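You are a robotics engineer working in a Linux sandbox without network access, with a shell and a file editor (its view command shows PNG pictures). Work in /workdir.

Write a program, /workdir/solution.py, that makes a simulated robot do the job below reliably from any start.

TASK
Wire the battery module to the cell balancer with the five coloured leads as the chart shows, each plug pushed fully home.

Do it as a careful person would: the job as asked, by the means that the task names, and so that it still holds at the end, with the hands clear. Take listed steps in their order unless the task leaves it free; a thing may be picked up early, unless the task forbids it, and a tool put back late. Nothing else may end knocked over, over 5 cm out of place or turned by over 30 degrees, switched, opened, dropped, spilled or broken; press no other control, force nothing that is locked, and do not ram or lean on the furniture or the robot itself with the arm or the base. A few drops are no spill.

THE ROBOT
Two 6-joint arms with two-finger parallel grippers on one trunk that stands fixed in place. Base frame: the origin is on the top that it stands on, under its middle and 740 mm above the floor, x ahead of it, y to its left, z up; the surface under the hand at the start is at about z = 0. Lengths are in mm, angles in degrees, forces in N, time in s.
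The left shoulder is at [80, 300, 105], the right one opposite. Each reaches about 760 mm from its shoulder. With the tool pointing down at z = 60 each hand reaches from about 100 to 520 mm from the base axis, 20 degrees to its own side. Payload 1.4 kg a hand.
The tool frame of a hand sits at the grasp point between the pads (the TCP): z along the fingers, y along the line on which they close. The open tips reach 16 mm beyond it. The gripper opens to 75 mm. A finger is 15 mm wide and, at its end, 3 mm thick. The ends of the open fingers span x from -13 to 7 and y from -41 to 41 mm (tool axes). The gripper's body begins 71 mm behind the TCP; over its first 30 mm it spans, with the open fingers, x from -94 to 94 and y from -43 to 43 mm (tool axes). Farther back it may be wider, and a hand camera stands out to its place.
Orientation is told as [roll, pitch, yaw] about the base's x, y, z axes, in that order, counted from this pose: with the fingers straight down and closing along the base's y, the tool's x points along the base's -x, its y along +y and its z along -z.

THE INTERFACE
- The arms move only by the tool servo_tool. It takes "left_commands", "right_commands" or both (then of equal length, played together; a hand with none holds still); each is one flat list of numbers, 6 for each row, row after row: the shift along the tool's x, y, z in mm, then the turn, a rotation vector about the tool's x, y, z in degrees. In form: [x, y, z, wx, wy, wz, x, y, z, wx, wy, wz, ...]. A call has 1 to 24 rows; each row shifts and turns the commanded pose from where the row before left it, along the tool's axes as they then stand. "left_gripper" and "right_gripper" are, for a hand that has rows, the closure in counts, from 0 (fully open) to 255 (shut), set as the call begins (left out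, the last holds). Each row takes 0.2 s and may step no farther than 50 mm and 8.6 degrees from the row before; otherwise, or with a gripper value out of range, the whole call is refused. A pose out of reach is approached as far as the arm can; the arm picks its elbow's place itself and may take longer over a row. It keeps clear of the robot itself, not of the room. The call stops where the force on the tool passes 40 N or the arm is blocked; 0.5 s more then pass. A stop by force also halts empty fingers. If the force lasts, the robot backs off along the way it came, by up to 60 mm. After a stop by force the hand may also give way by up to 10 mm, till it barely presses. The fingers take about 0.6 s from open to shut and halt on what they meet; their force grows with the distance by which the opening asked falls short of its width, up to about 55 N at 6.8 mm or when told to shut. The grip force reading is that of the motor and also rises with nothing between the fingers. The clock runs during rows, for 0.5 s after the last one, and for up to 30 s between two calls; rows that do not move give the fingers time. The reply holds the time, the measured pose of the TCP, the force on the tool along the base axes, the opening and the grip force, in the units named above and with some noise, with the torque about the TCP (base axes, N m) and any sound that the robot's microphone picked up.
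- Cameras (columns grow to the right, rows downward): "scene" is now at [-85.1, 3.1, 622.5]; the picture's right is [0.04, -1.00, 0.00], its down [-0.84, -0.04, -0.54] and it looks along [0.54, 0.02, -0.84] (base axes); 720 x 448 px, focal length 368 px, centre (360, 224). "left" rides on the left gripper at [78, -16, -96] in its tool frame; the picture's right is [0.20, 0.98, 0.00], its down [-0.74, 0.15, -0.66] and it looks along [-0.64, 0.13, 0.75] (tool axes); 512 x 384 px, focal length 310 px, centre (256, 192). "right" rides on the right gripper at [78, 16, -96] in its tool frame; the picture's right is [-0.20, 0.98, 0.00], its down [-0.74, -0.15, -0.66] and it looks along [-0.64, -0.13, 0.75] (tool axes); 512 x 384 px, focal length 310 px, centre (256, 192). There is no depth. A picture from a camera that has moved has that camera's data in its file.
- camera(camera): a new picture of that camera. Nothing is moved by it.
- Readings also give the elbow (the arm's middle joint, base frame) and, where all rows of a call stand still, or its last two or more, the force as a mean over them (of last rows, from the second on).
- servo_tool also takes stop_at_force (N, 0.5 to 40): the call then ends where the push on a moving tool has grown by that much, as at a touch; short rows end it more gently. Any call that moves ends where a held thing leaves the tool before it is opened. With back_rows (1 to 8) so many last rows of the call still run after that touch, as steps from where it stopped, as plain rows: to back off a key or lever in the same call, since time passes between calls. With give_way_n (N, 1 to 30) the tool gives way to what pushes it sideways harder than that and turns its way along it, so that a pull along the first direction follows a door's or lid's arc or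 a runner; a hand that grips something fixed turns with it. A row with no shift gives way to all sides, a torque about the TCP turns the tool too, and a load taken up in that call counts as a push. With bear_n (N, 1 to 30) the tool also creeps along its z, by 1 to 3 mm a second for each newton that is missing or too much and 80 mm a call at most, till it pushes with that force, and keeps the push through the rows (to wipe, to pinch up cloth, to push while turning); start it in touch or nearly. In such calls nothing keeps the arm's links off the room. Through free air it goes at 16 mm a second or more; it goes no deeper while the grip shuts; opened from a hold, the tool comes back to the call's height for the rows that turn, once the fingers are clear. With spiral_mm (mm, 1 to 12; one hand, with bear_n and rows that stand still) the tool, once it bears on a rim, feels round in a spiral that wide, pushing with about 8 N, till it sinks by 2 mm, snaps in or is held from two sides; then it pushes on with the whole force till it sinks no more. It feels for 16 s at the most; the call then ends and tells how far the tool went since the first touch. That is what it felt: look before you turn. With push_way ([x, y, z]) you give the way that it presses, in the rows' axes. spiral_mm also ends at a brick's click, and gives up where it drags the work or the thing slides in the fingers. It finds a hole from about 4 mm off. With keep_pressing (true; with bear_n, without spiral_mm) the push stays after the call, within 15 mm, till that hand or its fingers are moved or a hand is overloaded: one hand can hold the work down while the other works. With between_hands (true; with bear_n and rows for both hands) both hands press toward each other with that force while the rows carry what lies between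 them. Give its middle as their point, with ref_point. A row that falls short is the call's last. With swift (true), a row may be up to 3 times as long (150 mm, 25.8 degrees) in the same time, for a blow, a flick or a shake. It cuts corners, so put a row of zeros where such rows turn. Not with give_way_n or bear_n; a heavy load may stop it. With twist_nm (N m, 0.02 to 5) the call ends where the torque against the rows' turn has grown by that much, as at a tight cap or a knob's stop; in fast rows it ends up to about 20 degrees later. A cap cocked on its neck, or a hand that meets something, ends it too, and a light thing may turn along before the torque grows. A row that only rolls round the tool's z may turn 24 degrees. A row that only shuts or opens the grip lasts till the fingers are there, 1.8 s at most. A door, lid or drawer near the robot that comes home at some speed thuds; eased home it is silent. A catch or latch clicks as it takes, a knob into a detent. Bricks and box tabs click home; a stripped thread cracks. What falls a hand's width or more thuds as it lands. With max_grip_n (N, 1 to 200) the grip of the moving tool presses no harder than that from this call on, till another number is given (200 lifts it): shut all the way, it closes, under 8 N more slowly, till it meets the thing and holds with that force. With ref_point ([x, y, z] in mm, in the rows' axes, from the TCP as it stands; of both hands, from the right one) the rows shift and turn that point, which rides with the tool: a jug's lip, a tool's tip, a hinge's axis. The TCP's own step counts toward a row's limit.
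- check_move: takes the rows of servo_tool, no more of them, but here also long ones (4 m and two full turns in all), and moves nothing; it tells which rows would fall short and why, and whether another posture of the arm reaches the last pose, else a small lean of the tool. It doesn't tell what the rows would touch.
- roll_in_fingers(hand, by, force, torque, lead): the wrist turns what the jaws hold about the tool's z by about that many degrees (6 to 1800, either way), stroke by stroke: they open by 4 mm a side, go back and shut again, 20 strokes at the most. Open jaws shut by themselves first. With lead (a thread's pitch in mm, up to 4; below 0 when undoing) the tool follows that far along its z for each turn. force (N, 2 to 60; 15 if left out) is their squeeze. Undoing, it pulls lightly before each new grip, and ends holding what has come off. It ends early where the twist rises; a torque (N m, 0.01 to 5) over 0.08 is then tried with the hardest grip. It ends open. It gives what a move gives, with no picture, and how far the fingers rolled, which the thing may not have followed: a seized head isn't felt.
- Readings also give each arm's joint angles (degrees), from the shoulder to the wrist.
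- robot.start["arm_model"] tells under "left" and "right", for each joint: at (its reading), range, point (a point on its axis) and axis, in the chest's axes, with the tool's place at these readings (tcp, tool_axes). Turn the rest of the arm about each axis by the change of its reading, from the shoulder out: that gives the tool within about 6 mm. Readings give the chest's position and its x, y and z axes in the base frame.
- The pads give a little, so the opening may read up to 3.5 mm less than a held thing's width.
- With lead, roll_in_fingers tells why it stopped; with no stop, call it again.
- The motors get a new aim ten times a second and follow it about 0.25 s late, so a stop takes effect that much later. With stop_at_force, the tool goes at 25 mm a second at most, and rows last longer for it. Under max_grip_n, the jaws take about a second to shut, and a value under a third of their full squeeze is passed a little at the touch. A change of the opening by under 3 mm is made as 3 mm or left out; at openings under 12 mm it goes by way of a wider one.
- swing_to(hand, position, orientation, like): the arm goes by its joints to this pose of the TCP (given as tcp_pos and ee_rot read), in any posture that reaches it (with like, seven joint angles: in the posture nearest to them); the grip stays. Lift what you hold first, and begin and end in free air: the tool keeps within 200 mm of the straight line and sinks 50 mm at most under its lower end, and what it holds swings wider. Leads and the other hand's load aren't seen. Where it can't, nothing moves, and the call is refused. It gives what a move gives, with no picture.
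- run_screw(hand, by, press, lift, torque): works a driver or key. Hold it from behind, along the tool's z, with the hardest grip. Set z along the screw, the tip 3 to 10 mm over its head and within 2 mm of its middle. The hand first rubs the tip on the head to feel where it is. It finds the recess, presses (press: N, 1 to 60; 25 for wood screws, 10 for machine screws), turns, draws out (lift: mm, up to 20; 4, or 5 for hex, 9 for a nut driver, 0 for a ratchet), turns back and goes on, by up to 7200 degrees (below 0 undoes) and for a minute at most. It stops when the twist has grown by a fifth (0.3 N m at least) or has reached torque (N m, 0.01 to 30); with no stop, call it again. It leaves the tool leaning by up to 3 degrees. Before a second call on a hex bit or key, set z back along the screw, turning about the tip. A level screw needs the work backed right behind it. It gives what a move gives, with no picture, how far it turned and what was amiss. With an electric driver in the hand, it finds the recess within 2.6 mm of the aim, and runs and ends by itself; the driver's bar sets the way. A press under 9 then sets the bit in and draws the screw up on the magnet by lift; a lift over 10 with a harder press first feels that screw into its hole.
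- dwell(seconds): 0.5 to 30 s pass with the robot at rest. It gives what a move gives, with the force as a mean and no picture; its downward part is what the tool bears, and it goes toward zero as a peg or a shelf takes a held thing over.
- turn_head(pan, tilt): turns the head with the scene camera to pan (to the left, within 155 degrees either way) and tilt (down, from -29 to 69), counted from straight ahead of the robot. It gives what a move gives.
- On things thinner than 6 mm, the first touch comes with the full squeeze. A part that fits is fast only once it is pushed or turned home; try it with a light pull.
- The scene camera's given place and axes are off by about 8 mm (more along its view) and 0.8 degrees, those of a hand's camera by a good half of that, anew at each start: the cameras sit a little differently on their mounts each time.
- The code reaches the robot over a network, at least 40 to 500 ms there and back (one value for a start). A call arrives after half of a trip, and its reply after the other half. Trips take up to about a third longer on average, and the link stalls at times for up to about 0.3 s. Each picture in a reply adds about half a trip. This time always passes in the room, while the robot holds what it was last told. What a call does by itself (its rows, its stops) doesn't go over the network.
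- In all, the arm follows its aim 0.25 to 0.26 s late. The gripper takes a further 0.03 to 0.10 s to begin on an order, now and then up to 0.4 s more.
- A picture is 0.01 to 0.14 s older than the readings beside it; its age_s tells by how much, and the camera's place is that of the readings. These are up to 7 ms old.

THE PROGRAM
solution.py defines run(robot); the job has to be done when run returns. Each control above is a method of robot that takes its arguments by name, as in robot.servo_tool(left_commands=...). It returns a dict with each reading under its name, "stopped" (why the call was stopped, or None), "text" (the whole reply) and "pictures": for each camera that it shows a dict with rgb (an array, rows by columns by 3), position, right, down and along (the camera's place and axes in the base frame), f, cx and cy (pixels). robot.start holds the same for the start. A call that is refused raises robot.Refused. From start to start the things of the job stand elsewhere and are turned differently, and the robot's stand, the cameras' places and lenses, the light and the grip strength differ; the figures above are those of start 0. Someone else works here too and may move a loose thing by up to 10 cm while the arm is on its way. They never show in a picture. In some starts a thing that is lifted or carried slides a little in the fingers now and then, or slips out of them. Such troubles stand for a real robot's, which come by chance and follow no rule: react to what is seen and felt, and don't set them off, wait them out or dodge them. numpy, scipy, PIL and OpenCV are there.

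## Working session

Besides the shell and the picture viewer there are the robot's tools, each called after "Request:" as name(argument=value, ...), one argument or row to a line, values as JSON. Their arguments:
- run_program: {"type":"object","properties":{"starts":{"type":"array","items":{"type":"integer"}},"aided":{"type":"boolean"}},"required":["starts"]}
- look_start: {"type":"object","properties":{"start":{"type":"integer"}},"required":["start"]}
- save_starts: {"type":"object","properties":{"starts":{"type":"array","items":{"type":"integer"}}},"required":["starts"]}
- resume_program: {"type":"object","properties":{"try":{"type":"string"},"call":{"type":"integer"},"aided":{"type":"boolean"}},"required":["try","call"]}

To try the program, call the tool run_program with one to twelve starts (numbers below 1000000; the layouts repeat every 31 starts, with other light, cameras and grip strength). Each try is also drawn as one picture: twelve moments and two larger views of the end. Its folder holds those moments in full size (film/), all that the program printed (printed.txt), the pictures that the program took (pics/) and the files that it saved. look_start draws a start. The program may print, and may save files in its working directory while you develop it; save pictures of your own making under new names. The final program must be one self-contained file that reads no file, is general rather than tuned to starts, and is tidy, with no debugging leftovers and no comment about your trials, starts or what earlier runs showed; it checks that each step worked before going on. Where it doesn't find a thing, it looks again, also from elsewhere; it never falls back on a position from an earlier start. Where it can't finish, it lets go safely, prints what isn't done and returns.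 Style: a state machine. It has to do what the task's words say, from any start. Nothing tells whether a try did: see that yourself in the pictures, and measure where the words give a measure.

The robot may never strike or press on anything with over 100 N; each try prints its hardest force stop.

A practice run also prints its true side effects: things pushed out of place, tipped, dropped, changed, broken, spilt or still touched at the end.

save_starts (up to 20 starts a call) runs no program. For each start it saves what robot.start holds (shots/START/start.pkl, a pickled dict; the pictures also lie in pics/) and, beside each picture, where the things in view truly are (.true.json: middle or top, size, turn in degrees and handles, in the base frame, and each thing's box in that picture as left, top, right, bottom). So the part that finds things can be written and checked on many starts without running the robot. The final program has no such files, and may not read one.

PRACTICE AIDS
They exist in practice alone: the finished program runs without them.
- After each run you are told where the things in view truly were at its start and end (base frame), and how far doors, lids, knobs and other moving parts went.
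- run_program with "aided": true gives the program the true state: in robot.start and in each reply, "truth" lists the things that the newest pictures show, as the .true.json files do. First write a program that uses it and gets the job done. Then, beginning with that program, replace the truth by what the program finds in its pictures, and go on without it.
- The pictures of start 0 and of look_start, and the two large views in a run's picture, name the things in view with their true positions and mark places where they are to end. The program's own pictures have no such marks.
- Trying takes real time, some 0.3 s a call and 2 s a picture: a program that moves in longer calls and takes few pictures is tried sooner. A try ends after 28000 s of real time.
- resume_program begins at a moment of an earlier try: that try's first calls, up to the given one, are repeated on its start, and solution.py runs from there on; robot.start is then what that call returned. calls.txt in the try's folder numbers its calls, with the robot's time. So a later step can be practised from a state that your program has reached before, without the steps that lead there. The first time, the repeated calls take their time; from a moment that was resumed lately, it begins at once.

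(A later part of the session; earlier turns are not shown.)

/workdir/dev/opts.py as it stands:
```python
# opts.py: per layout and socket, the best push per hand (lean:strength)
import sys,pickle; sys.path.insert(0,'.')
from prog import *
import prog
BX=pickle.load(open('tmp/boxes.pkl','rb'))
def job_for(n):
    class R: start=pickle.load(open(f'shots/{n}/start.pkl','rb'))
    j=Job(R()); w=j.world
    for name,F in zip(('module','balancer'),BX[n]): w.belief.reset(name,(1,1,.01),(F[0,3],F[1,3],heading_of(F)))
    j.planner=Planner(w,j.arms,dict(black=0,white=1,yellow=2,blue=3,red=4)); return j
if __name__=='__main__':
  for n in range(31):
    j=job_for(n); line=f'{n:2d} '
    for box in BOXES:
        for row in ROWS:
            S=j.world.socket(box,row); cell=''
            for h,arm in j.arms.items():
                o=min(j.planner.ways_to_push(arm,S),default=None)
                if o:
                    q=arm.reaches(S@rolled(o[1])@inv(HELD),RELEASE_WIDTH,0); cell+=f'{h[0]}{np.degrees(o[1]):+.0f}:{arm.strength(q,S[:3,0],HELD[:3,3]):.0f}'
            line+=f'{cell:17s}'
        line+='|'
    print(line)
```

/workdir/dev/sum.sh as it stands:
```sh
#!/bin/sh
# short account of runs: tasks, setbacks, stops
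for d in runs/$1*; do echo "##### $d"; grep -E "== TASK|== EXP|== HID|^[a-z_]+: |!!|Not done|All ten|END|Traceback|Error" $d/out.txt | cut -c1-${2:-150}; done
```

Request:
run_program(
  starts=[91,122,153,121,118,120,113,123],
  aided=true,
)

```text
start 91: the program ran to its end; ended at 567 s after 257 calls; force stops 0; side effects: none; picture: runs/025_start91/film.png
truly, at the start (base frame, mm): black balance lead middle [349.0, 252.0, 3.0]; black banana plug middle [447.0, 213.0, 6.0], turned -128.0 degrees; black banana plug middle [415.0, 162.0, 6.0], turned -132.0 degrees; white balance lead middle [203.0, 71.0, 2.0]; white banana plug middle [307.0, 37.0, 6.0], turned -127.0 degrees; white banana plug middle [266.0, -19.0, 6.0], turned -127.0 degrees; yellow balance lead middle [511.0, 359.0, 2.0]; yellow banana plug middle [592.0, 284.0, 6.0], turned -151.0 degrees; yellow banana plug middle [531.0, 251.0, 6.0], turned -151.0 degrees; blue balance lead middle [150.0, -45.0, 2.0]; blue banana plug middle [251.0, -88.0, 6.0], turned -132.0 degrees; blue banana plug middle [205.0, -140.0, 6.0], turned -132.0 degrees; red balance lead middle [298.0, 177.0, 2.0]; red banana plug middle [389.0, 117.0, 6.0], turned -141.0 degrees; red banana plug middle [334.0, 73.0, 6.0], turned -142.0 degrees; tapped module middle [568.0, 64.0, 57.0], turned -117.0 degrees
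truly, at the end (base frame, mm): black balance lead middle [348.0, 250.0, 2.0]; black banana plug middle [447.0, 213.0, 6.0], turned -128.0 degrees; black banana plug middle [414.0, 162.0, 6.0], turned -129.0 degrees; white balance lead middle [192.0, 49.0, 2.0]; white banana plug middle [307.0, 31.0, 6.0], turned -111.0 degrees; white banana plug middle [266.0, -19.0, 6.0], turned -114.0 degrees; yellow balance lead middle [511.0, 359.0, 2.0]; yellow banana plug middle [592.0, 284.0, 6.0], turned -151.0 degrees; yellow banana plug middle [531.0, 251.0, 6.0], turned -151.0 degrees; blue balance lead middle [150.0, -45.0, 2.0]; blue banana plug middle [251.0, -88.0, 6.0], turned -132.0 degrees; blue banana plug middle [205.0, -140.0, 6.0], turned -132.0 degrees; red balance lead middle [242.0, 48.0, 11.0]; red banana plug middle [358.0, 83.0, 6.0], turned -92.0 degrees; red banana plug middle [310.0, -58.0, 40.0], turned -135.0 degrees
seated 1 setbacks 14

start 122: the program ran to its end; ended at 768 s after 420 calls; force stops 0; side effects: none; picture: runs/025_start122/film.png
truly, at the start (base frame, mm): black balance lead middle [349.0, 252.0, 3.0]; black banana plug middle [447.0, 213.0, 6.0], turned -128.0 degrees; black banana plug middle [415.0, 162.0, 6.0], turned -132.0 degrees; white balance lead middle [203.0, 71.0, 2.0]; white banana plug middle [307.0, 37.0, 6.0], turned -127.0 degrees; white banana plug middle [266.0, -19.0, 6.0], turned -127.0 degrees; yellow balance lead middle [511.0, 359.0, 2.0]; yellow banana plug middle [592.0, 284.0, 6.0], turned -151.0 degrees; yellow banana plug middle [531.0, 251.0, 6.0], turned -151.0 degrees; blue balance lead middle [150.0, -45.0, 2.0]; blue banana plug middle [251.0, -88.0, 6.0],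 turned -132.0 degrees; blue banana plug middle [205.0, -140.0, 6.0], turned -132.0 degrees; red balance lead middle [298.0, 177.0, 2.0]; red banana plug middle [389.0, 117.0, 6.0], turned -141.0 degrees; red banana plug middle [334.0, 73.0, 6.0], turned -142.0 degrees; tapped module middle [568.0, 64.0, 57.0], turned -117.0 degrees
truly, at the end (base frame, mm): black balance lead middle [384.0, 142.0, 19.0]; black banana plug middle [530.0, 159.0, 40.0], turned -117.0 degrees; black banana plug middle [382.0, 14.0, 40.0], turned -135.0 degrees; white balance lead middle [368.0, 120.0, 23.0]; white banana plug middle [515.0, 129.0, 40.0], turned -118.0 degrees; white banana plug middle [358.0, -10.0, 40.0], turned -135.0 degrees; yellow balance lead middle [361.0, 80.0, 32.0]; yellow banana plug middle [334.0, -34.0, 40.0], turned -135.0 degrees; yellow banana plug middle [499.0, 99.0, 40.0], turned -117.0 degrees; blue balance lead middle [339.0, 66.0, 34.0]; blue banana plug middle [310.0, -58.0, 40.0], turned -135.0 degrees; blue banana plug middle [484.0, 68.0, 40.0], turned -117.0 degrees; red balance lead middle [315.0, 41.0, 19.0]; red banana plug middle [469.0, 38.0, 40.0], turned -117.0 degrees; red banana plug middle [286.0, -82.0, 40.0], turned -134.0 degrees
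seated 10 setbacks 2

start 153: the program ran to its end; ended at 831 s after 462 calls; force stops 0; side effects: none; picture: runs/025_start153/film.png
truly, at the start (base frame, mm): black balance lead middle [349.0, 252.0, 3.0]; black banana plug middle [447.0, 213.0, 6.0], turned -128.0 degrees; black banana plug middle [415.0, 162.0, 6.0], turned -132.0 degrees; white balance lead middle [203.0, 71.0, 2.0]; white banana plug middle [307.0, 37.0, 6.0], turned -127.0 degrees; white banana plug middle [266.0, -19.0, 6.0], turned -127.0 degrees; yellow balance lead middle [511.0, 359.0, 2.0]; yellow banana plug middle [592.0, 284.0, 6.0], turned -151.0 degrees; yellow banana plug middle [531.0, 251.0, 6.0], turned -151.0 degrees; blue balance lead middle [150.0, -45.0, 2.0]; blue banana plug middle [251.0, -88.0, 6.0], turned -132.0 degrees; blue banana plug middle [205.0, -140.0, 6.0], turned -132.0 degrees; red balance lead middle [298.0, 177.0, 2.0]; red banana plug middle [389.0, 117.0, 6.0], turned -141.0 degrees; red banana plug middle [334.0, 73.0, 6.0], turned -142.0 degrees; tapped module middle [568.0, 64.0, 57.0], turned -117.0 degrees
truly, at the end (base frame, mm): black balance lead middle [382.0, 130.0, 28.0]; black banana plug middle [530.0, 159.0, 40.0], turned -117.0 degrees; black banana plug middle [382.0, 14.0, 40.0], turned -135.0 degrees; white balance lead middle [366.0, 118.0, 22.0]; white banana plug middle [515.0, 129.0, 40.0], turned -117.0 degrees; white banana plug middle [358.0, -10.0, 40.0], turned -135.0 degrees; yellow balance lead middle [361.0, 83.0, 32.0]; yellow banana plug middle [334.0, -34.0, 40.0], turned -135.0 degrees; yellow banana plug middle [499.0, 99.0, 40.0], turned -117.0 degrees; blue balance lead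 middle [339.0, 63.0, 36.0]; blue banana plug middle [310.0, -58.0, 40.0], turned -135.0 degrees; blue banana plug middle [484.0, 69.0, 40.0], turned -117.0 degrees; red balance lead middle [316.0, 42.0, 19.0]; red banana plug middle [469.0, 38.0, 40.0], turned -117.0 degrees; red banana plug middle [286.0, -82.0, 40.0], turned -135.0 degrees
seated 10 setbacks 4

start 121: the program ran to its end; ended at 808 s after 420 calls; force stops 0; side effects: none; picture: runs/025_start121/film.png
truly, at the start (base frame, mm): black balance lead middle [251.0, 5.0, 2.0]; black banana plug middle [359.0, 28.0, 6.0], turned -97.0 degrees; black banana plug middle [351.0, -41.0, 6.0], turned -97.0 degrees; white balance lead middle [201.0, -287.0, 2.0]; white banana plug middle [275.0, -206.0, 6.0], turned -61.0 degrees; white banana plug middle [309.0, -267.0, 6.0], turned -61.0 degrees; yellow balance lead middle [314.0, 139.0, 2.0]; yellow banana plug middle [395.0, 214.0, 6.0], turned -66.0 degrees; yellow banana plug middle [423.0, 150.0, 6.0], turned -66.0 degrees; blue balance lead middle [281.0, -421.0, 2.0]; blue banana plug middle [380.0, -373.0, 6.0], turned -83.0 degrees; blue banana plug middle [389.0, -442.0, 6.0], turned -83.0 degrees; red balance lead middle [271.0, -155.0, 2.0]; red banana plug middle [373.0, -125.0, 6.0], turned -86.0 degrees; red banana plug middle [378.0, -194.0, 6.0], turned -86.0 degrees; tapped module middle [497.0, -14.0, 57.0], turned -85.0 degrees
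truly, at the end (base frame, mm): black balance lead middle [323.0, -63.0, 19.0]; black banana plug middle [414.0, 46.0, 40.0], turned -84.0 degrees; black banana plug middle [410.0, -170.0, 40.0], turned -90.0 degrees; white balance lead middle [343.0, -108.0, 31.0]; white banana plug middle [410.0, -204.0, 40.0], turned -90.0 degrees; white banana plug middle [417.0, 13.0, 40.0], turned -84.0 degrees; yellow balance lead middle [338.0, -128.0, 31.0]; yellow banana plug middle [410.0, -238.0, 40.0], turned -91.0 degrees; yellow banana plug middle [420.0, -21.0, 40.0], turned -84.0 degrees; blue balance lead middle [338.0, -158.0, 33.0]; blue banana plug middle [410.0, -272.0, 40.0], turned -90.0 degrees; blue banana plug middle [423.0, -55.0, 40.0], turned -84.0 degrees; red balance lead middle [331.0, -190.0, 19.0]; red banana plug middle [427.0, -89.0, 40.0], turned -84.0 degrees; red banana plug middle [410.0, -306.0, 40.0], turned -89.0 degrees
seated 10 setbacks 2

start 118: the program ran to its end; ended at 894 s after 524 calls; force stops 0; side effects: none; picture: runs/025_start118/film.png
truly, at the start (base frame, mm): black balance lead middle [229.0, 150.0, 2.0]; black banana plug middle [336.0, 178.0, 6.0], turned -94.0 degrees; black banana plug middle [331.0, 108.0, 6.0], turned -94.0 degrees; white balance lead middle [186.0, -85.0, 3.0]; white banana plug middle [286.0, -60.0, 6.0], turned -99.0 degrees; white banana plug middle [292.0, -122.0, 6.0], turned -92.0 degrees; yellow balance lead middle [319.0, 333.0, 2.0]; yellow banana plug middle [429.0, 329.0, 6.0], turned -111.0 degrees; yellow banana plug middle [404.0, 264.0, 6.0], turned -111.0 degrees; blue balance lead middle [377.0, -220.0, 2.0]; blue banana plug middle [493.0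, -208.0, 6.0], turned -115.0 degrees; blue banana plug middle [464.0, -271.0, 6.0], turned -115.0 degrees; red balance lead middle [245.0, 0.0, 4.0]; red banana plug middle [337.0, 62.0, 6.0], turned -75.0 degrees; red banana plug middle [354.0, -6.0, 6.0], turned -75.0 degrees; tapped module middle [472.0, 124.0, 57.0], turned -93.0 degrees
truly, at the end (base frame, mm): black balance lead middle [325.0, 105.0, 23.0]; black banana plug middle [399.0, 196.0, 40.0], turned -93.0 degrees; black banana plug middle [410.0, -20.0, 40.0], turned -90.0 degrees; white balance lead middle [340.0, 58.0, 35.0]; white banana plug middle [397.0, 162.0, 40.0], turned 92.0 degrees; white banana plug middle [410.0, -54.0, 40.0], turned -90.0 degrees; yellow balance lead middle [322.0, 24.0, 30.0]; yellow banana plug middle [410.0, -88.0, 40.0], turned -90.0 degrees; yellow banana plug middle [396.0, 128.0, 40.0], turned -93.0 degrees; blue balance lead middle [323.0, -16.0, 29.0]; blue banana plug middle [410.0, -122.0, 40.0], turned -90.0 degrees; blue banana plug middle [394.0, 94.0, 40.0], turned -92.0 degrees; red balance lead middle [330.0, -23.0, 21.0]; red banana plug middle [392.0, 60.0, 40.0], turned -93.0 degrees; red banana plug middle [410.0, -156.0, 40.0], turned -90.0 degrees
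seated 10 setbacks 5

start 120: the program ran to its end; ended at 658 s after 393 calls; force stops 1, the hardest at 40 N; side effects: none; picture: runs/025_start120/film.png
truly, at the start (base frame, mm): black balance lead middle [209.0, 53.0, 2.0]; black banana plug middle [305.0, 108.0, 6.0], turned -79.0 degrees; black banana plug middle [318.0, 39.0, 6.0], turned -79.0 degrees; white balance lead middle [177.0, -88.0, 3.0]; white banana plug middle [285.0, -112.0, 6.0], turned -121.0 degrees; white banana plug middle [249.0, -172.0, 6.0], turned -121.0 degrees; yellow balance lead middle [206.0, 177.0, 2.0]; yellow banana plug middle [305.0, 225.0, 6.0], turned -83.0 degrees; yellow banana plug middle [314.0, 156.0, 6.0], turned -83.0 degrees; blue balance lead middle [245.0, -194.0, 2.0]; blue banana plug middle [352.0, -217.0, 6.0], turned -121.0 degrees; blue banana plug middle [316.0, -278.0, 6.0], turned -121.0 degrees; red balance lead middle [267.0, -63.0, 7.0]; red banana plug middle [364.0, -12.0, 6.0], turned -80.0 degrees; red banana plug middle [376.0, -81.0, 6.0], turned -80.0 degrees; tapped module middle [526.0, 81.0, 57.0], turned -77.0 degrees
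truly, at the end (base frame, mm): black balance lead middle [330.0, 32.0, 20.0]; black banana plug middle [435.0, 130.0, 40.0], turned -77.0 degrees; black banana plug middle [410.0, -70.0, 40.0], turned -90.0 degrees; white balance lead middle [354.0, -15.0, 32.0]; white banana plug middle [410.0, -104.0, 40.0], turned -90.0 degrees; white banana plug middle [443.0, 96.0, 40.0], turned -77.0 degrees; yellow balance lead middle [349.0, -33.0, 31.0]; yellow banana plug middle [410.0, -138.0, 40.0], turned -90.0 degrees; yellow banana plug middle [451.0, 63.0, 40.0], turned -77.0 degrees; blue balance lead middle [352.0, -67.0, 36.0]; blue banana plug middle [410.0, -172.0, 40.0], turned -90.0 degrees; blue banana plug middle [458.0, 31.0, 40.0], turned -78.0 degrees; red balance lead middle [348.0, -101.0, 20.0]; red banana plug middle [466.0, -3.0, 40.0], turned -77.0 degrees; red banana plug middle [410.0, -206.0, 40.0], turned -90.0 degrees
seated 10 setbacks 1

start 113: the program ran to its end; ended at 729 s after 466 calls; force stops 1, the hardest at 40 N; side effects: none; picture: runs/025_start113/film.png
truly, at the start (base frame, mm): black balance lead middle [236.0, 74.0, 2.0]; black banana plug middle [328.0, 134.0, 6.0], turned -76.0 degrees; black banana plug middle [345.0, 66.0, 6.0], turned -76.0 degrees; white balance lead middle [202.0, -111.0, 4.0]; white banana plug middle [311.0, -103.0, 6.0], turned -100.0 degrees; white banana plug middle [295.0, -169.0, 6.0], turned -108.0 degrees; yellow balance lead middle [304.0, 284.0, 2.0]; yellow banana plug middle [414.0, 291.0, 6.0], turned -105.0 degrees; yellow banana plug middle [396.0, 224.0, 6.0], turned -105.0 degrees; blue balance lead middle [308.0, -286.0, 2.0]; blue banana plug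 middle [418.0, -292.0, 6.0], turned -112.0 degrees; blue banana plug middle [392.0, -357.0, 6.0], turned -112.0 degrees; red balance lead middle [234.0, -37.0, 2.0]; red banana plug middle [333.0, 10.0, 6.0], turned -83.0 degrees; red banana plug middle [341.0, -59.0, 6.0], turned -84.0 degrees; tapped module middle [478.0, 82.0, 57.0], turned -95.0 degrees
truly, at the end (base frame, mm): black balance lead middle [323.0, 45.0, 19.0]; black banana plug middle [407.0, 156.0, 40.0], turned -94.0 degrees; black banana plug middle [410.0, -70.0, 40.0], turned -90.0 degrees; white balance lead middle [321.0, 9.0, 20.0]; white banana plug middle [404.0, 122.0, 40.0], turned -94.0 degrees; white banana plug middle [410.0, -104.0, 40.0], turned -90.0 degrees; yellow balance lead middle [328.0, -19.0, 32.0]; yellow banana plug middle [410.0, -138.0, 40.0], turned -91.0 degrees; yellow banana plug middle [401.0, 88.0, 40.0], turned -94.0 degrees; blue balance lead middle [330.0, -53.0, 29.0]; blue banana plug middle [410.0, -172.0, 40.0], turned -90.0 degrees; blue banana plug middle [399.0, 54.0, 40.0], turned -94.0 degrees; red balance lead middle [319.0, -93.0, 17.0]; red banana plug middle [396.0, 20.0, 40.0], turned -94.0 degrees; red banana plug middle [410.0, -206.0, 40.0], turned -90.0 degrees
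seated 10 setbacks 1

start 123: the program ran to its end; ended at 1001 s after 523 calls; force stops 0; side effects: none; picture: runs/025_start123/film.png
truly, at the start (base frame, mm): black balance lead middle [245.0, 36.0, 3.0]; black banana plug middle [332.0, 107.0, 6.0], turned -70.0 degrees; black banana plug middle [353.0, 41.0, 6.0], turned -70.0 degrees; white balance lead middle [212.0, -99.0, 4.0]; white banana plug middle [321.0, -113.0, 6.0], turned -115.0 degrees; white banana plug middle [292.0, -176.0, 6.0], turned -117.0 degrees; yellow balance lead middle [328.0, 234.0, 2.0]; yellow banana plug middle [408.0, 309.0, 6.0], turned -65.0 degrees; yellow banana plug middle [437.0, 246.0, 6.0], turned -65.0 degrees; blue balance lead middle [337.0, -321.0, 2.0]; blue banana plug middle [444.0, -295.0, 6.0], turned -95.0 degrees; blue banana plug middle [438.0, -365.0, 6.0], turned -95.0 degrees; red balance lead middle [239.0, -37.0, 3.0]; red banana plug middle [346.0, -3.0, 6.0], turned -85.0 degrees; red banana plug middle [341.0, -71.0, 6.0], turned -94.0 degrees; tapped module middle [468.0, 74.0, 57.0], turned -90.0 degrees
truly, at the end (base frame, mm): black balance lead middle [311.0, 34.0, 19.0]; black banana plug middle [390.0, 141.0, 40.0], turned -89.0 degrees; black banana plug middle [410.0, -70.0, 40.0], turned -90.0 degrees; white balance lead middle [323.0, -4.0, 31.0]; white banana plug middle [410.0, -104.0, 40.0], turned -90.0 degrees; white banana plug middle [390.0, 107.0, 40.0], turned -89.0 degrees; yellow balance lead middle [317.0, -31.0, 32.0]; yellow banana plug middle [410.0, -138.0, 40.0], turned -90.0 degrees; yellow banana plug middle [391.0, 73.0, 40.0], turned -90.0 degrees; blue balance lead middle [334.0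, -58.0, 31.0]; blue banana plug middle [410.0, -172.0, 40.0], turned -90.0 degrees; blue banana plug middle [391.0, 39.0, 40.0], turned -89.0 degrees; red balance lead middle [318.0, -105.0, 32.0]; red banana plug middle [410.0, -206.0, 40.0], turned -90.0 degrees; red banana plug middle [391.0, 5.0, 40.0], turned -89.0 degrees
seated 10 setbacks 3
```

```bash
cd /workdir && sh dev/sum.sh 025_start91 170; sed -n 1,60p runs/025_start91/out.txt | cut -c1-190
```

```text
##### runs/025_start91
  == TASK Plugg red cover 0.0 (349 83 6 h-52) left balancer lean 42 cost 44
enter: the hand touches a box
  == TASK Press red cover 0.0 (315 -70 40 h-45) left balancer lean -42 cost 163
  == TASK Drawi red cover 0.0 (366 134 6 h-4) left DRAW to (353 182 6 h-47) cost 340
  == EXPECT (394 151 6 h-17) [[0.0, -10.0, 0.0], [0.0, -10.0, 0.0]]
  == TASK Drawi red cover 0.0 (348 134 6 h-9) left DRAW to (324 178 6 h-39) cost 346
  == EXPECT (386 146 6 h-13) [[0.0, -10.0, 0.0], [0.0, -10.0, 0.0]]
  == TASK Drawi red cover 0.0 (383 132 6 h-1) left DRAW to (370 180 6 h-58) cost 347
  == EXPECT (397 158 6 h-25) [[0.0, -10.0, 0.0], [0.0, -10.0, 0.0]]
  == TASK Drawi red cover 0.0 (328 133 6 h-12) left DRAW to (303 90 6 h13) cost 350
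  == EXPECT (389 122 6 h8) [[0.0, -10.0, 0.0], [0.0, -10.0, 0.0]]
  == TASK Drawi red cover 0.0 (310 138 6 h-13) left DRAW to (285 94 6 h8) cost 353
  == EXPECT (390 125 6 h6) [[0.0, -10.0, 0.0], [0.0, -10.0, 0.0]]
  == TASK Drawi red cover 0.0 (292 142 6 h-4) left DRAW to (252 73 6 h25) cost 409
  == EXPECT (372 119 6 h13) [[0.0, -10.0, 0.0], [0.0, -10.0, 0.0]]
  == TASK Drawi red cover 0.0 (404 130 6 h0) left DRAW to (379 153 6 h9) cost 414
  == EXPECT (395 153 6 h5) [[0.0, -10.0, 0.0], [0.0, -10.0, 0.0]]
  == TASK Drawi red cover 0.0 (259 131 6 h37) right DRAW to (238 54 6 h63) cost 498
  == EXPECT (385 118 6 h10) [[0.0, -10.0, 0.0], [0.0, -10.0, 0.0]]
  == TASK Drawi red cover 0.0 (336 106 6 h-4) left DRAW to (323 154 6 h-49) cost 340
  == EXPECT (364 124 6 h-17) [[0.0, -10.0, 0.0], [0.0, -10.0, 0.0]]
  == TASK Drawi red cover 0.0 (318 107 6 h-11) left DRAW to (305 155 6 h-45) cost 343
  == EXPECT (364 118 6 h-13) [[0.0, -10.0, 0.0], [0.0, -10.0, 0.0]]
  == TASK Drawi red cover 0.0 (353 104 6 h0) left DRAW to (353 154 6 h-65) cost 350
  == EXPECT (375 130 6 h-26) [[0.0, -10.0, 0.0], [0.0, -10.0, 0.0]]
  == TASK Drawi red cover 0.0 (296 111 6 h-16) left DRAW to (283 159 6 h-43) cost 348
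  == EXPECT (362 114 6 h-11) [[0.0, -10.0, 0.0], [0.0, -10.0, 0.0]]
Not done: black lead to the module, black lead to the balancer, red lead to the module, white lead to the module, white lead to the balancer, yellow lead to the module, y
END t 567.2 cpu 60 setbacks 14
[0] t=0.0 clear_view
      move n=20 at [190.7 487.5 169.6] err [-1.2 -0.9 -0.4] 
      fit[2] fingers n=138 hits=0.93 ok d=[-0.2  1.4  5.2] [-1.   0.3 -0. ]
      move n=20 at [ 191.2 -488.7  169.1] err [-0.7 -0.3 -0.9] 
      fit[4] fingers n=138 hits=0.97 ok d=[ 6.  -2.  -4.3] [1.  0.1 0.1]
[4] t=10.8 study_bench
      fit[6] balancer n=205 hits=0.84 ok d=[ 2.9 25.1  9.2] [ 0.6 -0.4 -7.7]
      fit[6] module n=194 hits=0.48 ok d=[  4.6 -46.7  -0.5] [-0.2 -0.1  1.6]
[7] t=15.8 calibrate_hands
      move n=22 at [389.8 129.8 100.2] err [-0.2  1.4  0.2] 
      fit[10] module n=164 hits=0.91 ok d=[11.8 19.4 -1. ] [-2.  -0.6  0.6]
      fit[10] module n=164 hits=0.91 ok d=[11.8 19.4 -1. ] [-2.  -0.6  0.6]
      fit[10] module n=164 hits=0.91 ok d=[11.8 19.4 -1. ] [-2.  -0.6  0.6]
      fit[10] module n=164 hits=0.68 ok d=[ 11.6 -14.7   0.5] [-2.3 -0.8  0.2]
      fit[10] module n=164 hits=0.53 REJ d=[0. 0. 0.] [0. 0. 0.]
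      fit[10] module n=164 hits=0.91 ok d=[11.8 19.4 -1. ] [-2.  -0.6  0.6]
      fit[10] module n=164 hits=0.91 ok d=[11.8 19.4 -1. ] [-2.  -0.6  0.6]
      fit[10] module n=164 hits=0.92 ok d=[11.8 19.4 -1. ] [-2.  -0.6  0.7]
      fit[10] module n=164 hits=0.91 ok d=[11.8 19.4 -1. ] [-2.  -0.6  0.6]
      fit[11] module n=154 hits=0.95 ok d=[-0.1  0.  -0. ] [-0.1 -0.1 -0.2]
      fit[11] balancer n=90 hits=0.38 REJ d=[0. 0. 0.] [0. 0. 0.]
      move n=23 at [193.  488.4 170.1] err [1.1 0.  0.2] 
     (500 87 0 h-29) (352 -23 0 h-44) [ 1.8 -0.5 -0.2  1.3  2.2 -0.5] [0. 0. 0. 0. 0. 0.] [ 0.5  2.9 -4.2] [1.6 1.6 6.8]
[13] t=36.7 survey
      fit[14] balancer n=205 hits=0.88 ok d=[-3.8  0.7 -1.4] [ 0.3  0.2 -0.1]
      fit[14] module n=138 hits=0.59 ok d=[ 0.9 -0.   0.6] [ 0.2 -0.1  0.6]
      plugs black 0.84(459 225 6 h-38) 0.82(429 173 6 h-38) 0.67(201 -394 6 h120) 0.54(233 -446 6 h-60)
      plugs red 0.87(349 83 6 h-52) 0.80(408 126 6 h-45)
      plugs white 0.92(323 47 6 h-38) 0.90(281 -9 6 h-38)
      plugs yellow 0.85(543 264 6 h-60) 0.83(605 300 6 h-60)
      plugs blue 0.89(221 -131 6 h-38) 0.85(267 -77 6 h-38)
      order red black white yellow blue
  == TASK Plugg red cover 0.0 (349 83 6 h-52) left balancer lean 42 cost 44
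[14] t=36.7 approach
      move n=23 at [321.7 119.3  75.1] err [ 1.3 -0.3 -0.2] 
      fit[17] module n=110 hits=0.94 ok d=[-0.4 -0.6 -1.1] [-0.1  0.1 -0.2]
      fit[17] balancer n=136 hits=0.69 ok d=[-0.5  2.7  0.8] [-0.2  0.1 -0.7]
      plugs red 0.99(331 58 6 h-52) 0.98(389 100 6 h-52)
      fit[17] girth n=44 hits=0.30 REJ d=[ 0. -0.  0.] [0. 0. 0.]
      lying err [-8.7 17.   0. ] 0.6
      fit[17] girth n=50 hits=0.86 ok d=[  5.4 -29.3   1.4] [ 0.1 -1.7 -2.2]
      lying err [ -1.3 -12.3  -0.1] -1.7
      fit[17] girth n=44 hits=0.16 REJ d=[ 0. -0.  0.] [0. 0. 0.]
      lying err [-10.2  17.    4.8] 0.6
     err [ -1.3 -12.3  -0.1] -1.7 w 23.0 [  2.7 -20.4   0.2] [-1.7 -1.6]
[17] t=45.6 grasp
      move n=8 at [321.7  86.8  41.5] err [ 0.7  1.2 -0.8] 
      fit[19] girth n=50 hits=0.82 ok d=[-1.6  1.9  1.2] [ 0.  -4.4  1.4]
      lying err [ -2.4 -12.    1.3] -0.7
      creep err [-0.3  0.1  0.1] 
      creep err [ 0.1  0.  -0.5] 
      creep err [ 0.5 -0.1  5.2] 
     tip [-54.2 109.6 -38.2] true [-49.5 121.2 -34. ] p-0 h-10 w 10.3 [0. 0. 0.] [0. 0.]
[23] t=56.5 lift
      move n=7 at [313.6  96.9  85.5] err [-2.1  1.2 -2.6] 
[24] t=58.8 carry
      move n=2 at [311.2  89.6  87.7] err [1.1 0.5 2.4] 
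      move n=2 at [302.9  70.5  86.8] err [1.5 1.2 1.9] 
      move n=2 at [290.7  44.2  86. ] err [1.1 1.4 1.7] 
      move n=2 at [278.3  14.2  86.8] err [ 1.1 -0.8  3.1] 
```

```bash
cd /workdir && for s in 122 153 118 123; do sh dev/sum.sh 025_start$s 140 | grep -v "== TASK Plugg"; done; sed -n 1,30p runs/025_start122/out.txt | cut -c1-190
```

```text
##### runs/025_start122
  == TASK Drawi white cover 0.0 (186 130 6 h8) left DRAW to (271 278 6 h-43) cost 97
  == EXPECT (287 117 6 h-73) (258 94 6 h-84) [[0.0, -10.0, 0.0], [0.0, -10.0, 0.0]]
  == TASK Drawi blue cover 0.0 (151 14 6 h-20) right DRAW to (187 149 6 h-57) cost 80
  == EXPECT (217 3 6 h-71) (199 -48 6 h-77) [[16.0, -0.0, 179.0], [16.0, -0.0, 179.0]]
gaps: module 
gaps: balancer bla[-0.  -0.3 -0.1 -0. ] red[0.2 0.1 0.1 0. ] whi[ 0.1 -0.6 -0.3 -0.7] yel[0.3 0.  0.2 0.1] blu[-0.3 -0.2 -0.2 -0.2]
All ten plugs are home.
END t 768.1 cpu 48 setbacks 2
##### runs/025_start153
  == TASK Drawi white cover 0.0 (188 132 6 h11) left DRAW to (273 279 6 h-40) cost 101
  == EXPECT (287 120 6 h-74) (260 94 6 h-84) [[0.0, -10.0, 0.0], [0.0, -10.0, 0.0]]
lift: the hand is held back
  == TASK Drawi blue cover 0.0 (153 14 6 h-23) right DRAW to (189 149 6 h-60) cost 90
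  == EXPECT (219 3 6 h-71) (200 -48 6 h-75) [[16.0, -0.0, 179.0], [16.0, -0.0, 179.0]]
enter: the socket isn't where it was seen
gaps: module 
gaps: balancer bla[ 0.1 -0.1  0.2  0.2] red[-0.2 -0.2 -0.2 -0.3] whi[-0.5 -0.4  0.1 -0.1] yel[ 0.  -0.1  0.   0. ] blu[ 0.  -0.1 -0.2 -0.1]
All ten plugs are home.
END t 830.7 cpu 49 setbacks 4
##### runs/025_start118
  == HIDDEN blue (459 -202 6 h-9)
  == HIDDEN blue (463 -204 6 h-9)
  == HIDDEN blue (462 -204 6 h-9)
  == HIDDEN blue (464 -205 6 h-7)
  == HIDDEN blue (465 -200 6 h0)
  == TASK Drawi white cover 0.0 (209 -86 6 h-41) left DRAW to (132 -107 6 h-17) cost 105
  == EXPECT (241 -97 6 h87) (312 -169 6 h-59) [[0.0, -10.0, 0.0], [0.0, -10.0, 0.0]]
  == HIDDEN blue (465 -206 6 h-9)
  == HIDDEN blue (465 -200 6 h0)
grasp: a pose is out of reach
  == HIDDEN blue (443 -205 6 h-16)
  == TASK Drawi white cover 1.0 (327 -154 6 h-68) right DRAW to (305 -178 6 h-79) cost 691
  == EXPECT (311 -193 6 h-74) [[0.0, -10.0, 0.0], [0.0, -10.0, 0.0]]
  == HIDDEN blue (441 -205 6 h-15)
  == HIDDEN blue (441 -204 6 h-14)
  == HIDDEN blue (466 -200 6 h0)
      !! stop stopped in row 1 (left hand): the held thing left the tool; the commanded pose is now the measured one
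carry: the arm was stopped
  == HIDDEN blue (466 -206 6 h-9)
  == HIDDEN blue (441 -205 6 h-15)
  == TASK Drawi blue cover 0.0 (324 -210 6 h67) right DRAW to (246 -287 6 h95) cost 80
  == EXPECT (351 -234 6 h18) (460 -283 6 h-23) [[0.0, -10.0, 0.0], [0.0, -10.0, 0.0]]
gaps: module bla[-0.2 -0.   0.2] red[-0.2 -0.1 -0.1] whi[-0. -0. -0.] yel[-0.2 -0.  -0.1] blu[-0.2 -0.3 -0.2]
gaps: balancer bla[-0.3 -0.2 -0.3] red[0.3 0.  0.2] whi[-0.3 -0.3 -0.2] yel[-0.  -0.1 -0. ] blu[ 0.1 -0.2  0. ]
All ten plugs are home.
END t 894.1 cpu 63 setbacks 5
##### runs/025_start123
  == TASK Drawi red cover 0.0 (217 -3 6 h33) left DRAW to (118 96 6 h25) cost 219
  == EXPECT (266 -17 6 h-38) (219 -13 6 h-70) [[16.0, -0.0, 179.0], [16.0, -0.0, 179.0]]
  == TASK Drawi red cover 0.0 (201 83 6 h-44) left DRAW to (245 248 6 h-95) cost 156
  == EXPECT (258 123 6 h-78) (222 32 6 h-76) [[0.0, -10.0, 0.0], [0.0, -10.0, 0.0]]
enter: the plug has slipped in the fingers
gaps: module bla[-0.2  0.1  0. ] red[-0.1  0.1 -0.1] whi[-0.1  0.  -0.1] yel[-0.1 -0.  -0.1] blu[0.  0.1 0. ]
gaps: balancer bla[-0.2 -0.2 -0.2] red[0.2 0.2 0.2] whi[-0.3 -0.1 -0.1] yel[0.3 0.1 0.2] blu[ 0.1 -0.2 -0.1]
All ten plugs are home.
END t 1000.7 cpu 64 setbacks 3
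[0] t=0.0 clear_view
      move n=20 at [192.1 486.8 169.6] err [ 0.2 -1.6 -0.4] 
      fit[2] fingers n=138 hits=0.92 ok d=[ 1.9 -2.6  2.3] [-0.5  0.3  0. ]
      move n=20 at [ 191.7 -487.4  168.7] err [-0.2  1.  -1.3] 
      fit[4] fingers n=138 hits=0.99 ok d=[-4.1  4.4  5.7] [ 0.9  0.2 -0.1]
[4] t=10.6 study_bench
      fit[6] balancer n=205 hits=0.89 ok d=[-6.2 -9.3 10.5] [ 0.3 -0.5  3.3]
      fit[6] module n=193 hits=0.68 ok d=[ 7.  -6.1 -0.2] [-0.2 -0.1  9.3]
[7] t=15.5 calibrate_hands
      move n=22 at [416.3 146.4  98.6] err [-0.1  1.5 -1.4] 
      fit[10] module n=176 hits=0.95 ok d=[ -4.3 -10.    0.7] [-2.2 -0.6 -1.1]
      fit[10] module n=176 hits=0.95 ok d=[ -4.3 -10.    0.7] [-2.2 -0.6 -1.1]
      fit[10] module n=176 hits=0.95 ok d=[ -4.3 -10.    0.7] [-2.2 -0.6 -1.2]
      fit[10] module n=176 hits=0.95 ok d=[ -4.3 -10.    0.7] [-2.2 -0.6 -1.1]
      fit[10] module n=176 hits=0.95 ok d=[ -4.3 -10.    0.7] [-2.2 -0.6 -1.1]
      fit[10] module n=176 hits=0.95 ok d=[ -4.3 -10.    0.7] [-2.2 -0.6 -1.1]
      fit[10] module n=176 hits=0.95 ok d=[ -4.3 -10.    0.7] [-2.2 -0.6 -1.1]
      fit[10] module n=176 hits=0.95 ok d=[ -4.2 -10.    0.7] [-2.2 -0.6 -1.1]
      fit[10] module n=176 hits=0.95 ok d=[ -4.3 -10.    0.7] [-2.2 -0.6 -1.1]
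      fit[11] module n=182 hits=0.96 ok d=[ 0.  -0.  -0.1] [-0.  -0.1 -0. ]
      move n=22 at [191.4 487.8 169.8] err [-0.5 -0.6 -0.2] 
     (509 101 0 h-27) (343 -34 0 h-45) [-0.   0.  -0.5  1.   2.5 -0.3] [0. 0. 0. 0. 0. 0.] [ 3.   2.9 -0.1] [-6.7  1.2 -6.3]
[13] t=35.6 survey
      fit[14] balancer n=205 hits=0.91 ok d=[ 0.1 -0.7 -1.1] [0.1 0.1 0. ]
      fit[14] module n=168 hits=0.74 ok d=[ 0.2  0.2 -0.5] [-0. -0. -0.]
      plugs black 0.82(453 213 6 h-38) 0.79(420 162 6 h-45) 0.62(624 -318 6 h45)
      plugs red 0.92(341 75 6 h-52) 0.81(402 116 6 h-45)
      plugs white 0.93(315 39 6 h-38) 0.92(275 -19 6 h-38)
      plugs yellow 0.83(539 250 6 h-60) 0.80(599 286 6 h-60)
      plugs blue 0.95(215 -139 6 h-38) 0.94(261 -87 6 h-38)
```

```bash
cd /workdir && cat dev/pic.py; cat dev/first.py; python3 dev/pic.py 025_start91 6 10 14 17 && sed -n 60,125p runs/025_start91/out.txt | cut -c1-170
```

```text
# pic.py RUN call[:x0,y0,x1,y1] ... : recorded pictures side by side (hand pictures turned upright)
import sys,pickle,glob; sys.path.insert(0,'.'); import numpy as np, cv2
L=pickle.load(open(glob.glob(f'runs/{sys.argv[1]}*')[0]+'/log.pkl','rb')); out=[]
for a in sys.argv[2:]:
    i=int(a.split(':')[0])
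    while not L[i][2]['pictures']: i+=1
    c,p=list(L[i][2]['pictures'].items())[0]; im=cv2.imdecode(p['rgb'],1)[...,::-1]; im=(255*(im/255.)**.8).astype(np.uint8)
    if c!='scene': im=im[::-1,::-1]
    if ':' in a: x0,y0,x1,y1=map(int,a.split(':')[1].split(',')); im=im[y0:y1,x0:x1]
    k=min(600/im.shape[1],420/im.shape[0]); im=cv2.resize(im,None,fx=k,fy=k,interpolation=cv2.INTER_CUBIC); im=np.pad(im,((0,420-im.shape[0]),(0,600-im.shape[1]),(0,0)))
    cv2.putText(im,f'{i} {c}',(3,16),0,.55,(255,255,0),1,cv2.LINE_AA); out.append(im)
cols=2 if len(out)<5 else 3; out+=[0*out[0]]*(-len(out)%cols); cv2.imwrite('tmp/a.png',np.vstack([np.hstack(out[i:i+cols]) for i in range(0,len(out),cols)]))
# first.py N... : the drawings planned on saved start pictures, if the leads before are taken as plugged in (painted over) -> tmp/a.png
import sys,time,os; sys.path.insert(0,'.'); sys.path.insert(0,'dev')
from opts import *
def brief(F): return f"({F[0,3]:.0f} {F[1,3]:.0f} h{np.degrees(heading_of(F)):.0f})"
out=[]; seen=[]; d0=Planner.drawings_for
def d1(c,s,w):
    for t in d0(c,s,w): seen.append((t.goal,s)); yield t
Planner.drawings_for=staticmethod(d1)
for n in map(int,sys.argv[1:]):
    j=job_for(n); w=j.world; P=j.planner; w.cover_arm=lambda *a: None; v=w.scene_view(j.robot.start['pictures']['scene']); w.belief.loosen('module',(3,3,.02))
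    w.fit_box(v,'balancer'); w.fit_box(v,'module'); P.top=top=TopView(v,w.boxes(),(60,-560),(700,560)); j.views_of_table=lambda: [(top,.5)]
    leads=j.loose_leads(); order=P.order(leads); line=f'{n} '
    p=j.robot.start['pictures']['scene']; g=np.stack(np.meshgrid(np.linspace(430,-430,430),np.linspace(540,100,220),[0]),-1)[:,:,0][...,[1,0,2]]
    im=cv2.remap(np.ascontiguousarray(np.asarray(p['rgb'])[...,::-1]),v.project(g).astype(np.float32),None,cv2.INTER_CUBIC); px=lambda q: (int((430-q[1])/2),int((540-q[0])/2))
    for c in order:
        t0=time.time(); t=next(filter(None,P.tasks(c,leads[c])),None); line+=c[:3]+':'
        if isinstance(t,Drawing):
            s=next(s for G,s in seen if G is t.goal); line+=f"[{'swing' if s.by_barrel else 'tow'} {t.hand[0]} {t.cost:.0f} {time.time()-t0:.0f}s] "
            cv2.arrowedLine(im,px(t.place[:,3]),px(t.goal[:,3]),(0,255,255),1,cv2.LINE_AA,0,.06)
            for G in s.places: cv2.arrowedLine(im,px(apply(G,-37*X)),px(apply(G,18*X)),(0,128,255),2,cv2.LINE_AA)
            for a in P.arches(c): cv2.polylines(im,[np.array([px(q[0]) for q in a])],True,(255,0,255),1) if c not in('blue','yellow') else 0
        else: line+=(f'{t.hand[0]}{t.box[0]} ' if t else 'NONE ')
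        top.table=top.bare_but_for[c]; top.bare_but_for={k:np.maximum(b,top.table) for k,b in top.bare_but_for.items()}
        for b in BOXES: w.seated[b].add(P.rows[c])
    print(line); cv2.putText(im,f'{n} '+' '.join(c[:3] for c in order),(3,213),0,.5,(255,255,0),1,cv2.LINE_AA); out.append(im)
cols=4; out+=[0*out[0]]*(-len(out)%cols); cv2.imwrite(os.environ.get('PIC','tmp/a.png'),np.vstack([np.hstack(out[i:i+cols]) for i in range(0,len(out),cols)]))
      move n=2 at [278.3  14.2  86.8] err [ 1.1 -0.8  3.1] 
      move n=2 at [268.3  -8.8  86. ] err [1.6 0.  2.9] 
      move n=2 at [262.2 -24.9  87.1] err [ 1.9 -1.6  4.3] 
      move n=1 at [261.  -24.6  85.1] err [1.7 0.8 2.4] 
      fit[32] girth n=26 hits=0.73 ok d=[ 0.1 -0.   2.4] [ 0.  -3.8  0. ]
      fit[32] girth n=26 hits=0.77 ok d=[0.1 0.  0.3] [ 0.  -1.3 -0. ]
      fit[32] girth n=39 hits=0.72 ok d=[-0.4  0.2 -3.8] [-0.   2.7  0.2]
      fit[32] girth n=26 hits=0.19 REJ d=[-0.  0. -0.] [0. 0. 0.]
      fit[32] girth n=17 hits=0.88 ok d=[-0.1  0.  -2.5] [ 0.   8.5 -0. ]
      fit[32] girth n=11 hits=0.91 ok d=[-0.6  0.  -5.2] [ 0.  18.1 -0.1]
      fit[32] girth n=12 hits=0.50 REJ d=[0. 0. 0.] [0. 0. 0.]
      fit[32] balancer n=180 hits=0.69 ok d=[4.1 2.4 7.2] [ 0.8 -0.  -0.6]
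      looked tip [-22.5  -2.   34.1] true [-15.1  12.5  34.4] p-5 h1
     tip [-22.5  -2.   34.1] true [-15.1  12.5  34.4] p-5 h1 w 10.3 [ 0.1 -0.   1. ] [-3.6  0. ]
[32] t=68.5 enter
      move n=6 at [270.2 -35.5  52.2] err [ 1.7 -1.9  4.6] tip [-13.3  -0.2   5.4] true [-5.9 11.1  5. ] p-2 h-0
      fit[34] girth n=26 hits=0.81 ok d=[0.  0.1 0.2] [ 0.  -0.8  0. ]
      fit[34] balancer n=161 hits=0.63 ok d=[ 0.3  2.5 -0.1] [-0.   0.   0.1]
      looked tip [-13.7  -3.    5.8] true [-5.9 11.1  5. ] p-2 h-0
      creep err [-0.  -1.1 -1.9] tip [-8.3 -0.8 -1.6] true [-0.9 13.1 -1. ] p-2 h-0
      fit[36] girth n=26 hits=0.77 ok d=[ 0.2 -0.1  0.1] [ 0.  -0.3 -0.1]
      fit[36] girth n=26 hits=0.77 ok d=[0.3 0.  0. ] [ 0.  -0.3 -0.1]
      fit[36] girth n=38 hits=0.61 REJ d=[-0.  0.  0.] [0. 0. 0.]
      fit[36] girth n=27 hits=0.11 REJ d=[ 0. -0. -0.] [0. 0. 0.]
      fit[36] girth n=17 hits=0.88 ok d=[-0.4  0.  -2.7] [ 0.   9.8 -0.1]
      fit[36] girth n=11 hits=0.91 ok d=[0.9 0.2 2. ] [ 0.   2.  -0.2]
      fit[36] girth n=12 hits=0.83 ok d=[ 1.5  0.2 -1.1] [ 0.  10.9 -0.2]
      fit[36] balancer n=160 hits=0.63 ok d=[0.2 0.1 0.2] [-0.  -0.  -0.1]
      looked tip [-8.1 -1.  -1.7] true [-0.9 13.1 -1. ] p-2 h-0
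      creep err [-0.8 -0.7  1.7] tip [-4.1 -1.1  2. ] true [ 3.4 13.   2. ] p-2 h-0
      creep err [-4.   3.9 -0.6] tip [ 2.4 -0.  -0.3] true [ 9.8 12.6  0. ] p-0 h-2
      push (4, 0, 0) tip [ 5.9 -0.1 -0. ] true [12.6 13.   0.5] p-1 h-1 F [-8.0, 14.5, 0.7] bend [-4.4 -0.4]
enter: the hand touches a box
[39] t=79.3 recover
[40] t=80.5 let_go
The red plug hasn't snapped into the balancer yet.
      move n=6 at [258.1 -38.2 103.1] err [ 2.1  1.3 -4.6] 
      move n=25 at [190.3 487.3 168.1] err [-1.6 -1.1 -1.9] 
[46] t=94.3 survey
      fit[47] balancer n=175 hits=0.83 ok d=[-2.7 -1.  -2.4] [-0.   0.1  0.1]
      fit[47] module n=134 hits=0.63 ok d=[0.6 0.  0.4] [ 0.1 -0.1  0.1]
      plugs black 0.93(147 -304 6 h120) 0.87(439 175 6 h-38) 0.84(471 227 6 h-38) 0.78(177 -356 6 h-60)
      plugs red 0.87(420 134 6 h0) 0.68(348 -34 6 h-45)
      plugs white 0.91(337 49 6 h-38) 0.83(297 -9 6 h-38)
      plugs yellow 0.88(555 264 6 h-60) 0.85(615 300 6 h-60)
      plugs blue 0.89(237 -127 6 h-38) 0.80(279 -73 6 h-38)
      order red white blue black yellow
  == TASK Press red cover 0.0 (315 -70 40 h-45) left balancer lean -42 cost 163
[47] t=94.3 regrip
      move n=21 at [300.4 -10.   72.7] err [ 1.2  2.9 -0.5] 
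      fit[50] balancer n=128 hits=0.61 ok d=[-0.5 -3.5 -2.9] [-0.3  0.6 -0.5]
      fit[50] girth n=51 hits=0.96 ok d=[-10.5   0.9  -0.2] [ 0.1 -0.6 -2.8]
      lying err [ -4.7 -12.6   0.7] -1.5
      move n=5 at [305.7 -32.8  62.5] err [1.5 0.2 0.5] 
      creep err [0.1 1.1 0.3] 
      creep err [0.1 0.  1.2] 
      push (10, 0, 0) tip [12.9  4.   1.5] true [16.1 13.2  0.5] p-1 h1 F [-9.6, 10.8, 4.3] bend [-7.   4.7]
[55] t=113.3 push_home
      heard snap
      push (15, 0, 0) tip [18.   4.9  2.3] true [20.4 13.1  0.5] p-1 h1 F [-12.1, 11.7, -0.6] bend [-11.3   6.7]
      push (20, 0, 0) tip [20.1  5.8  3.2] true [21.8 12.5  0.5] p-1 h-0 F [-19.0, 21.0, 3.8] bend [-14.9   8.7]
     tip [20.1  5.8  3.2] true [21.8 12.5  0.5] p-1 h-0 w 10.6 [0. 0. 0.] [0. 0.]
[57] t=115.8 let_go
      move n=6 at [291.6 -21.6 106.9] err [-0.2 -0.9 -0.3] 
      move n=21 at [192.1 487.8 170.7] err [ 0.2 -0.6  0.7] 
[63] t=129.8 survey
```

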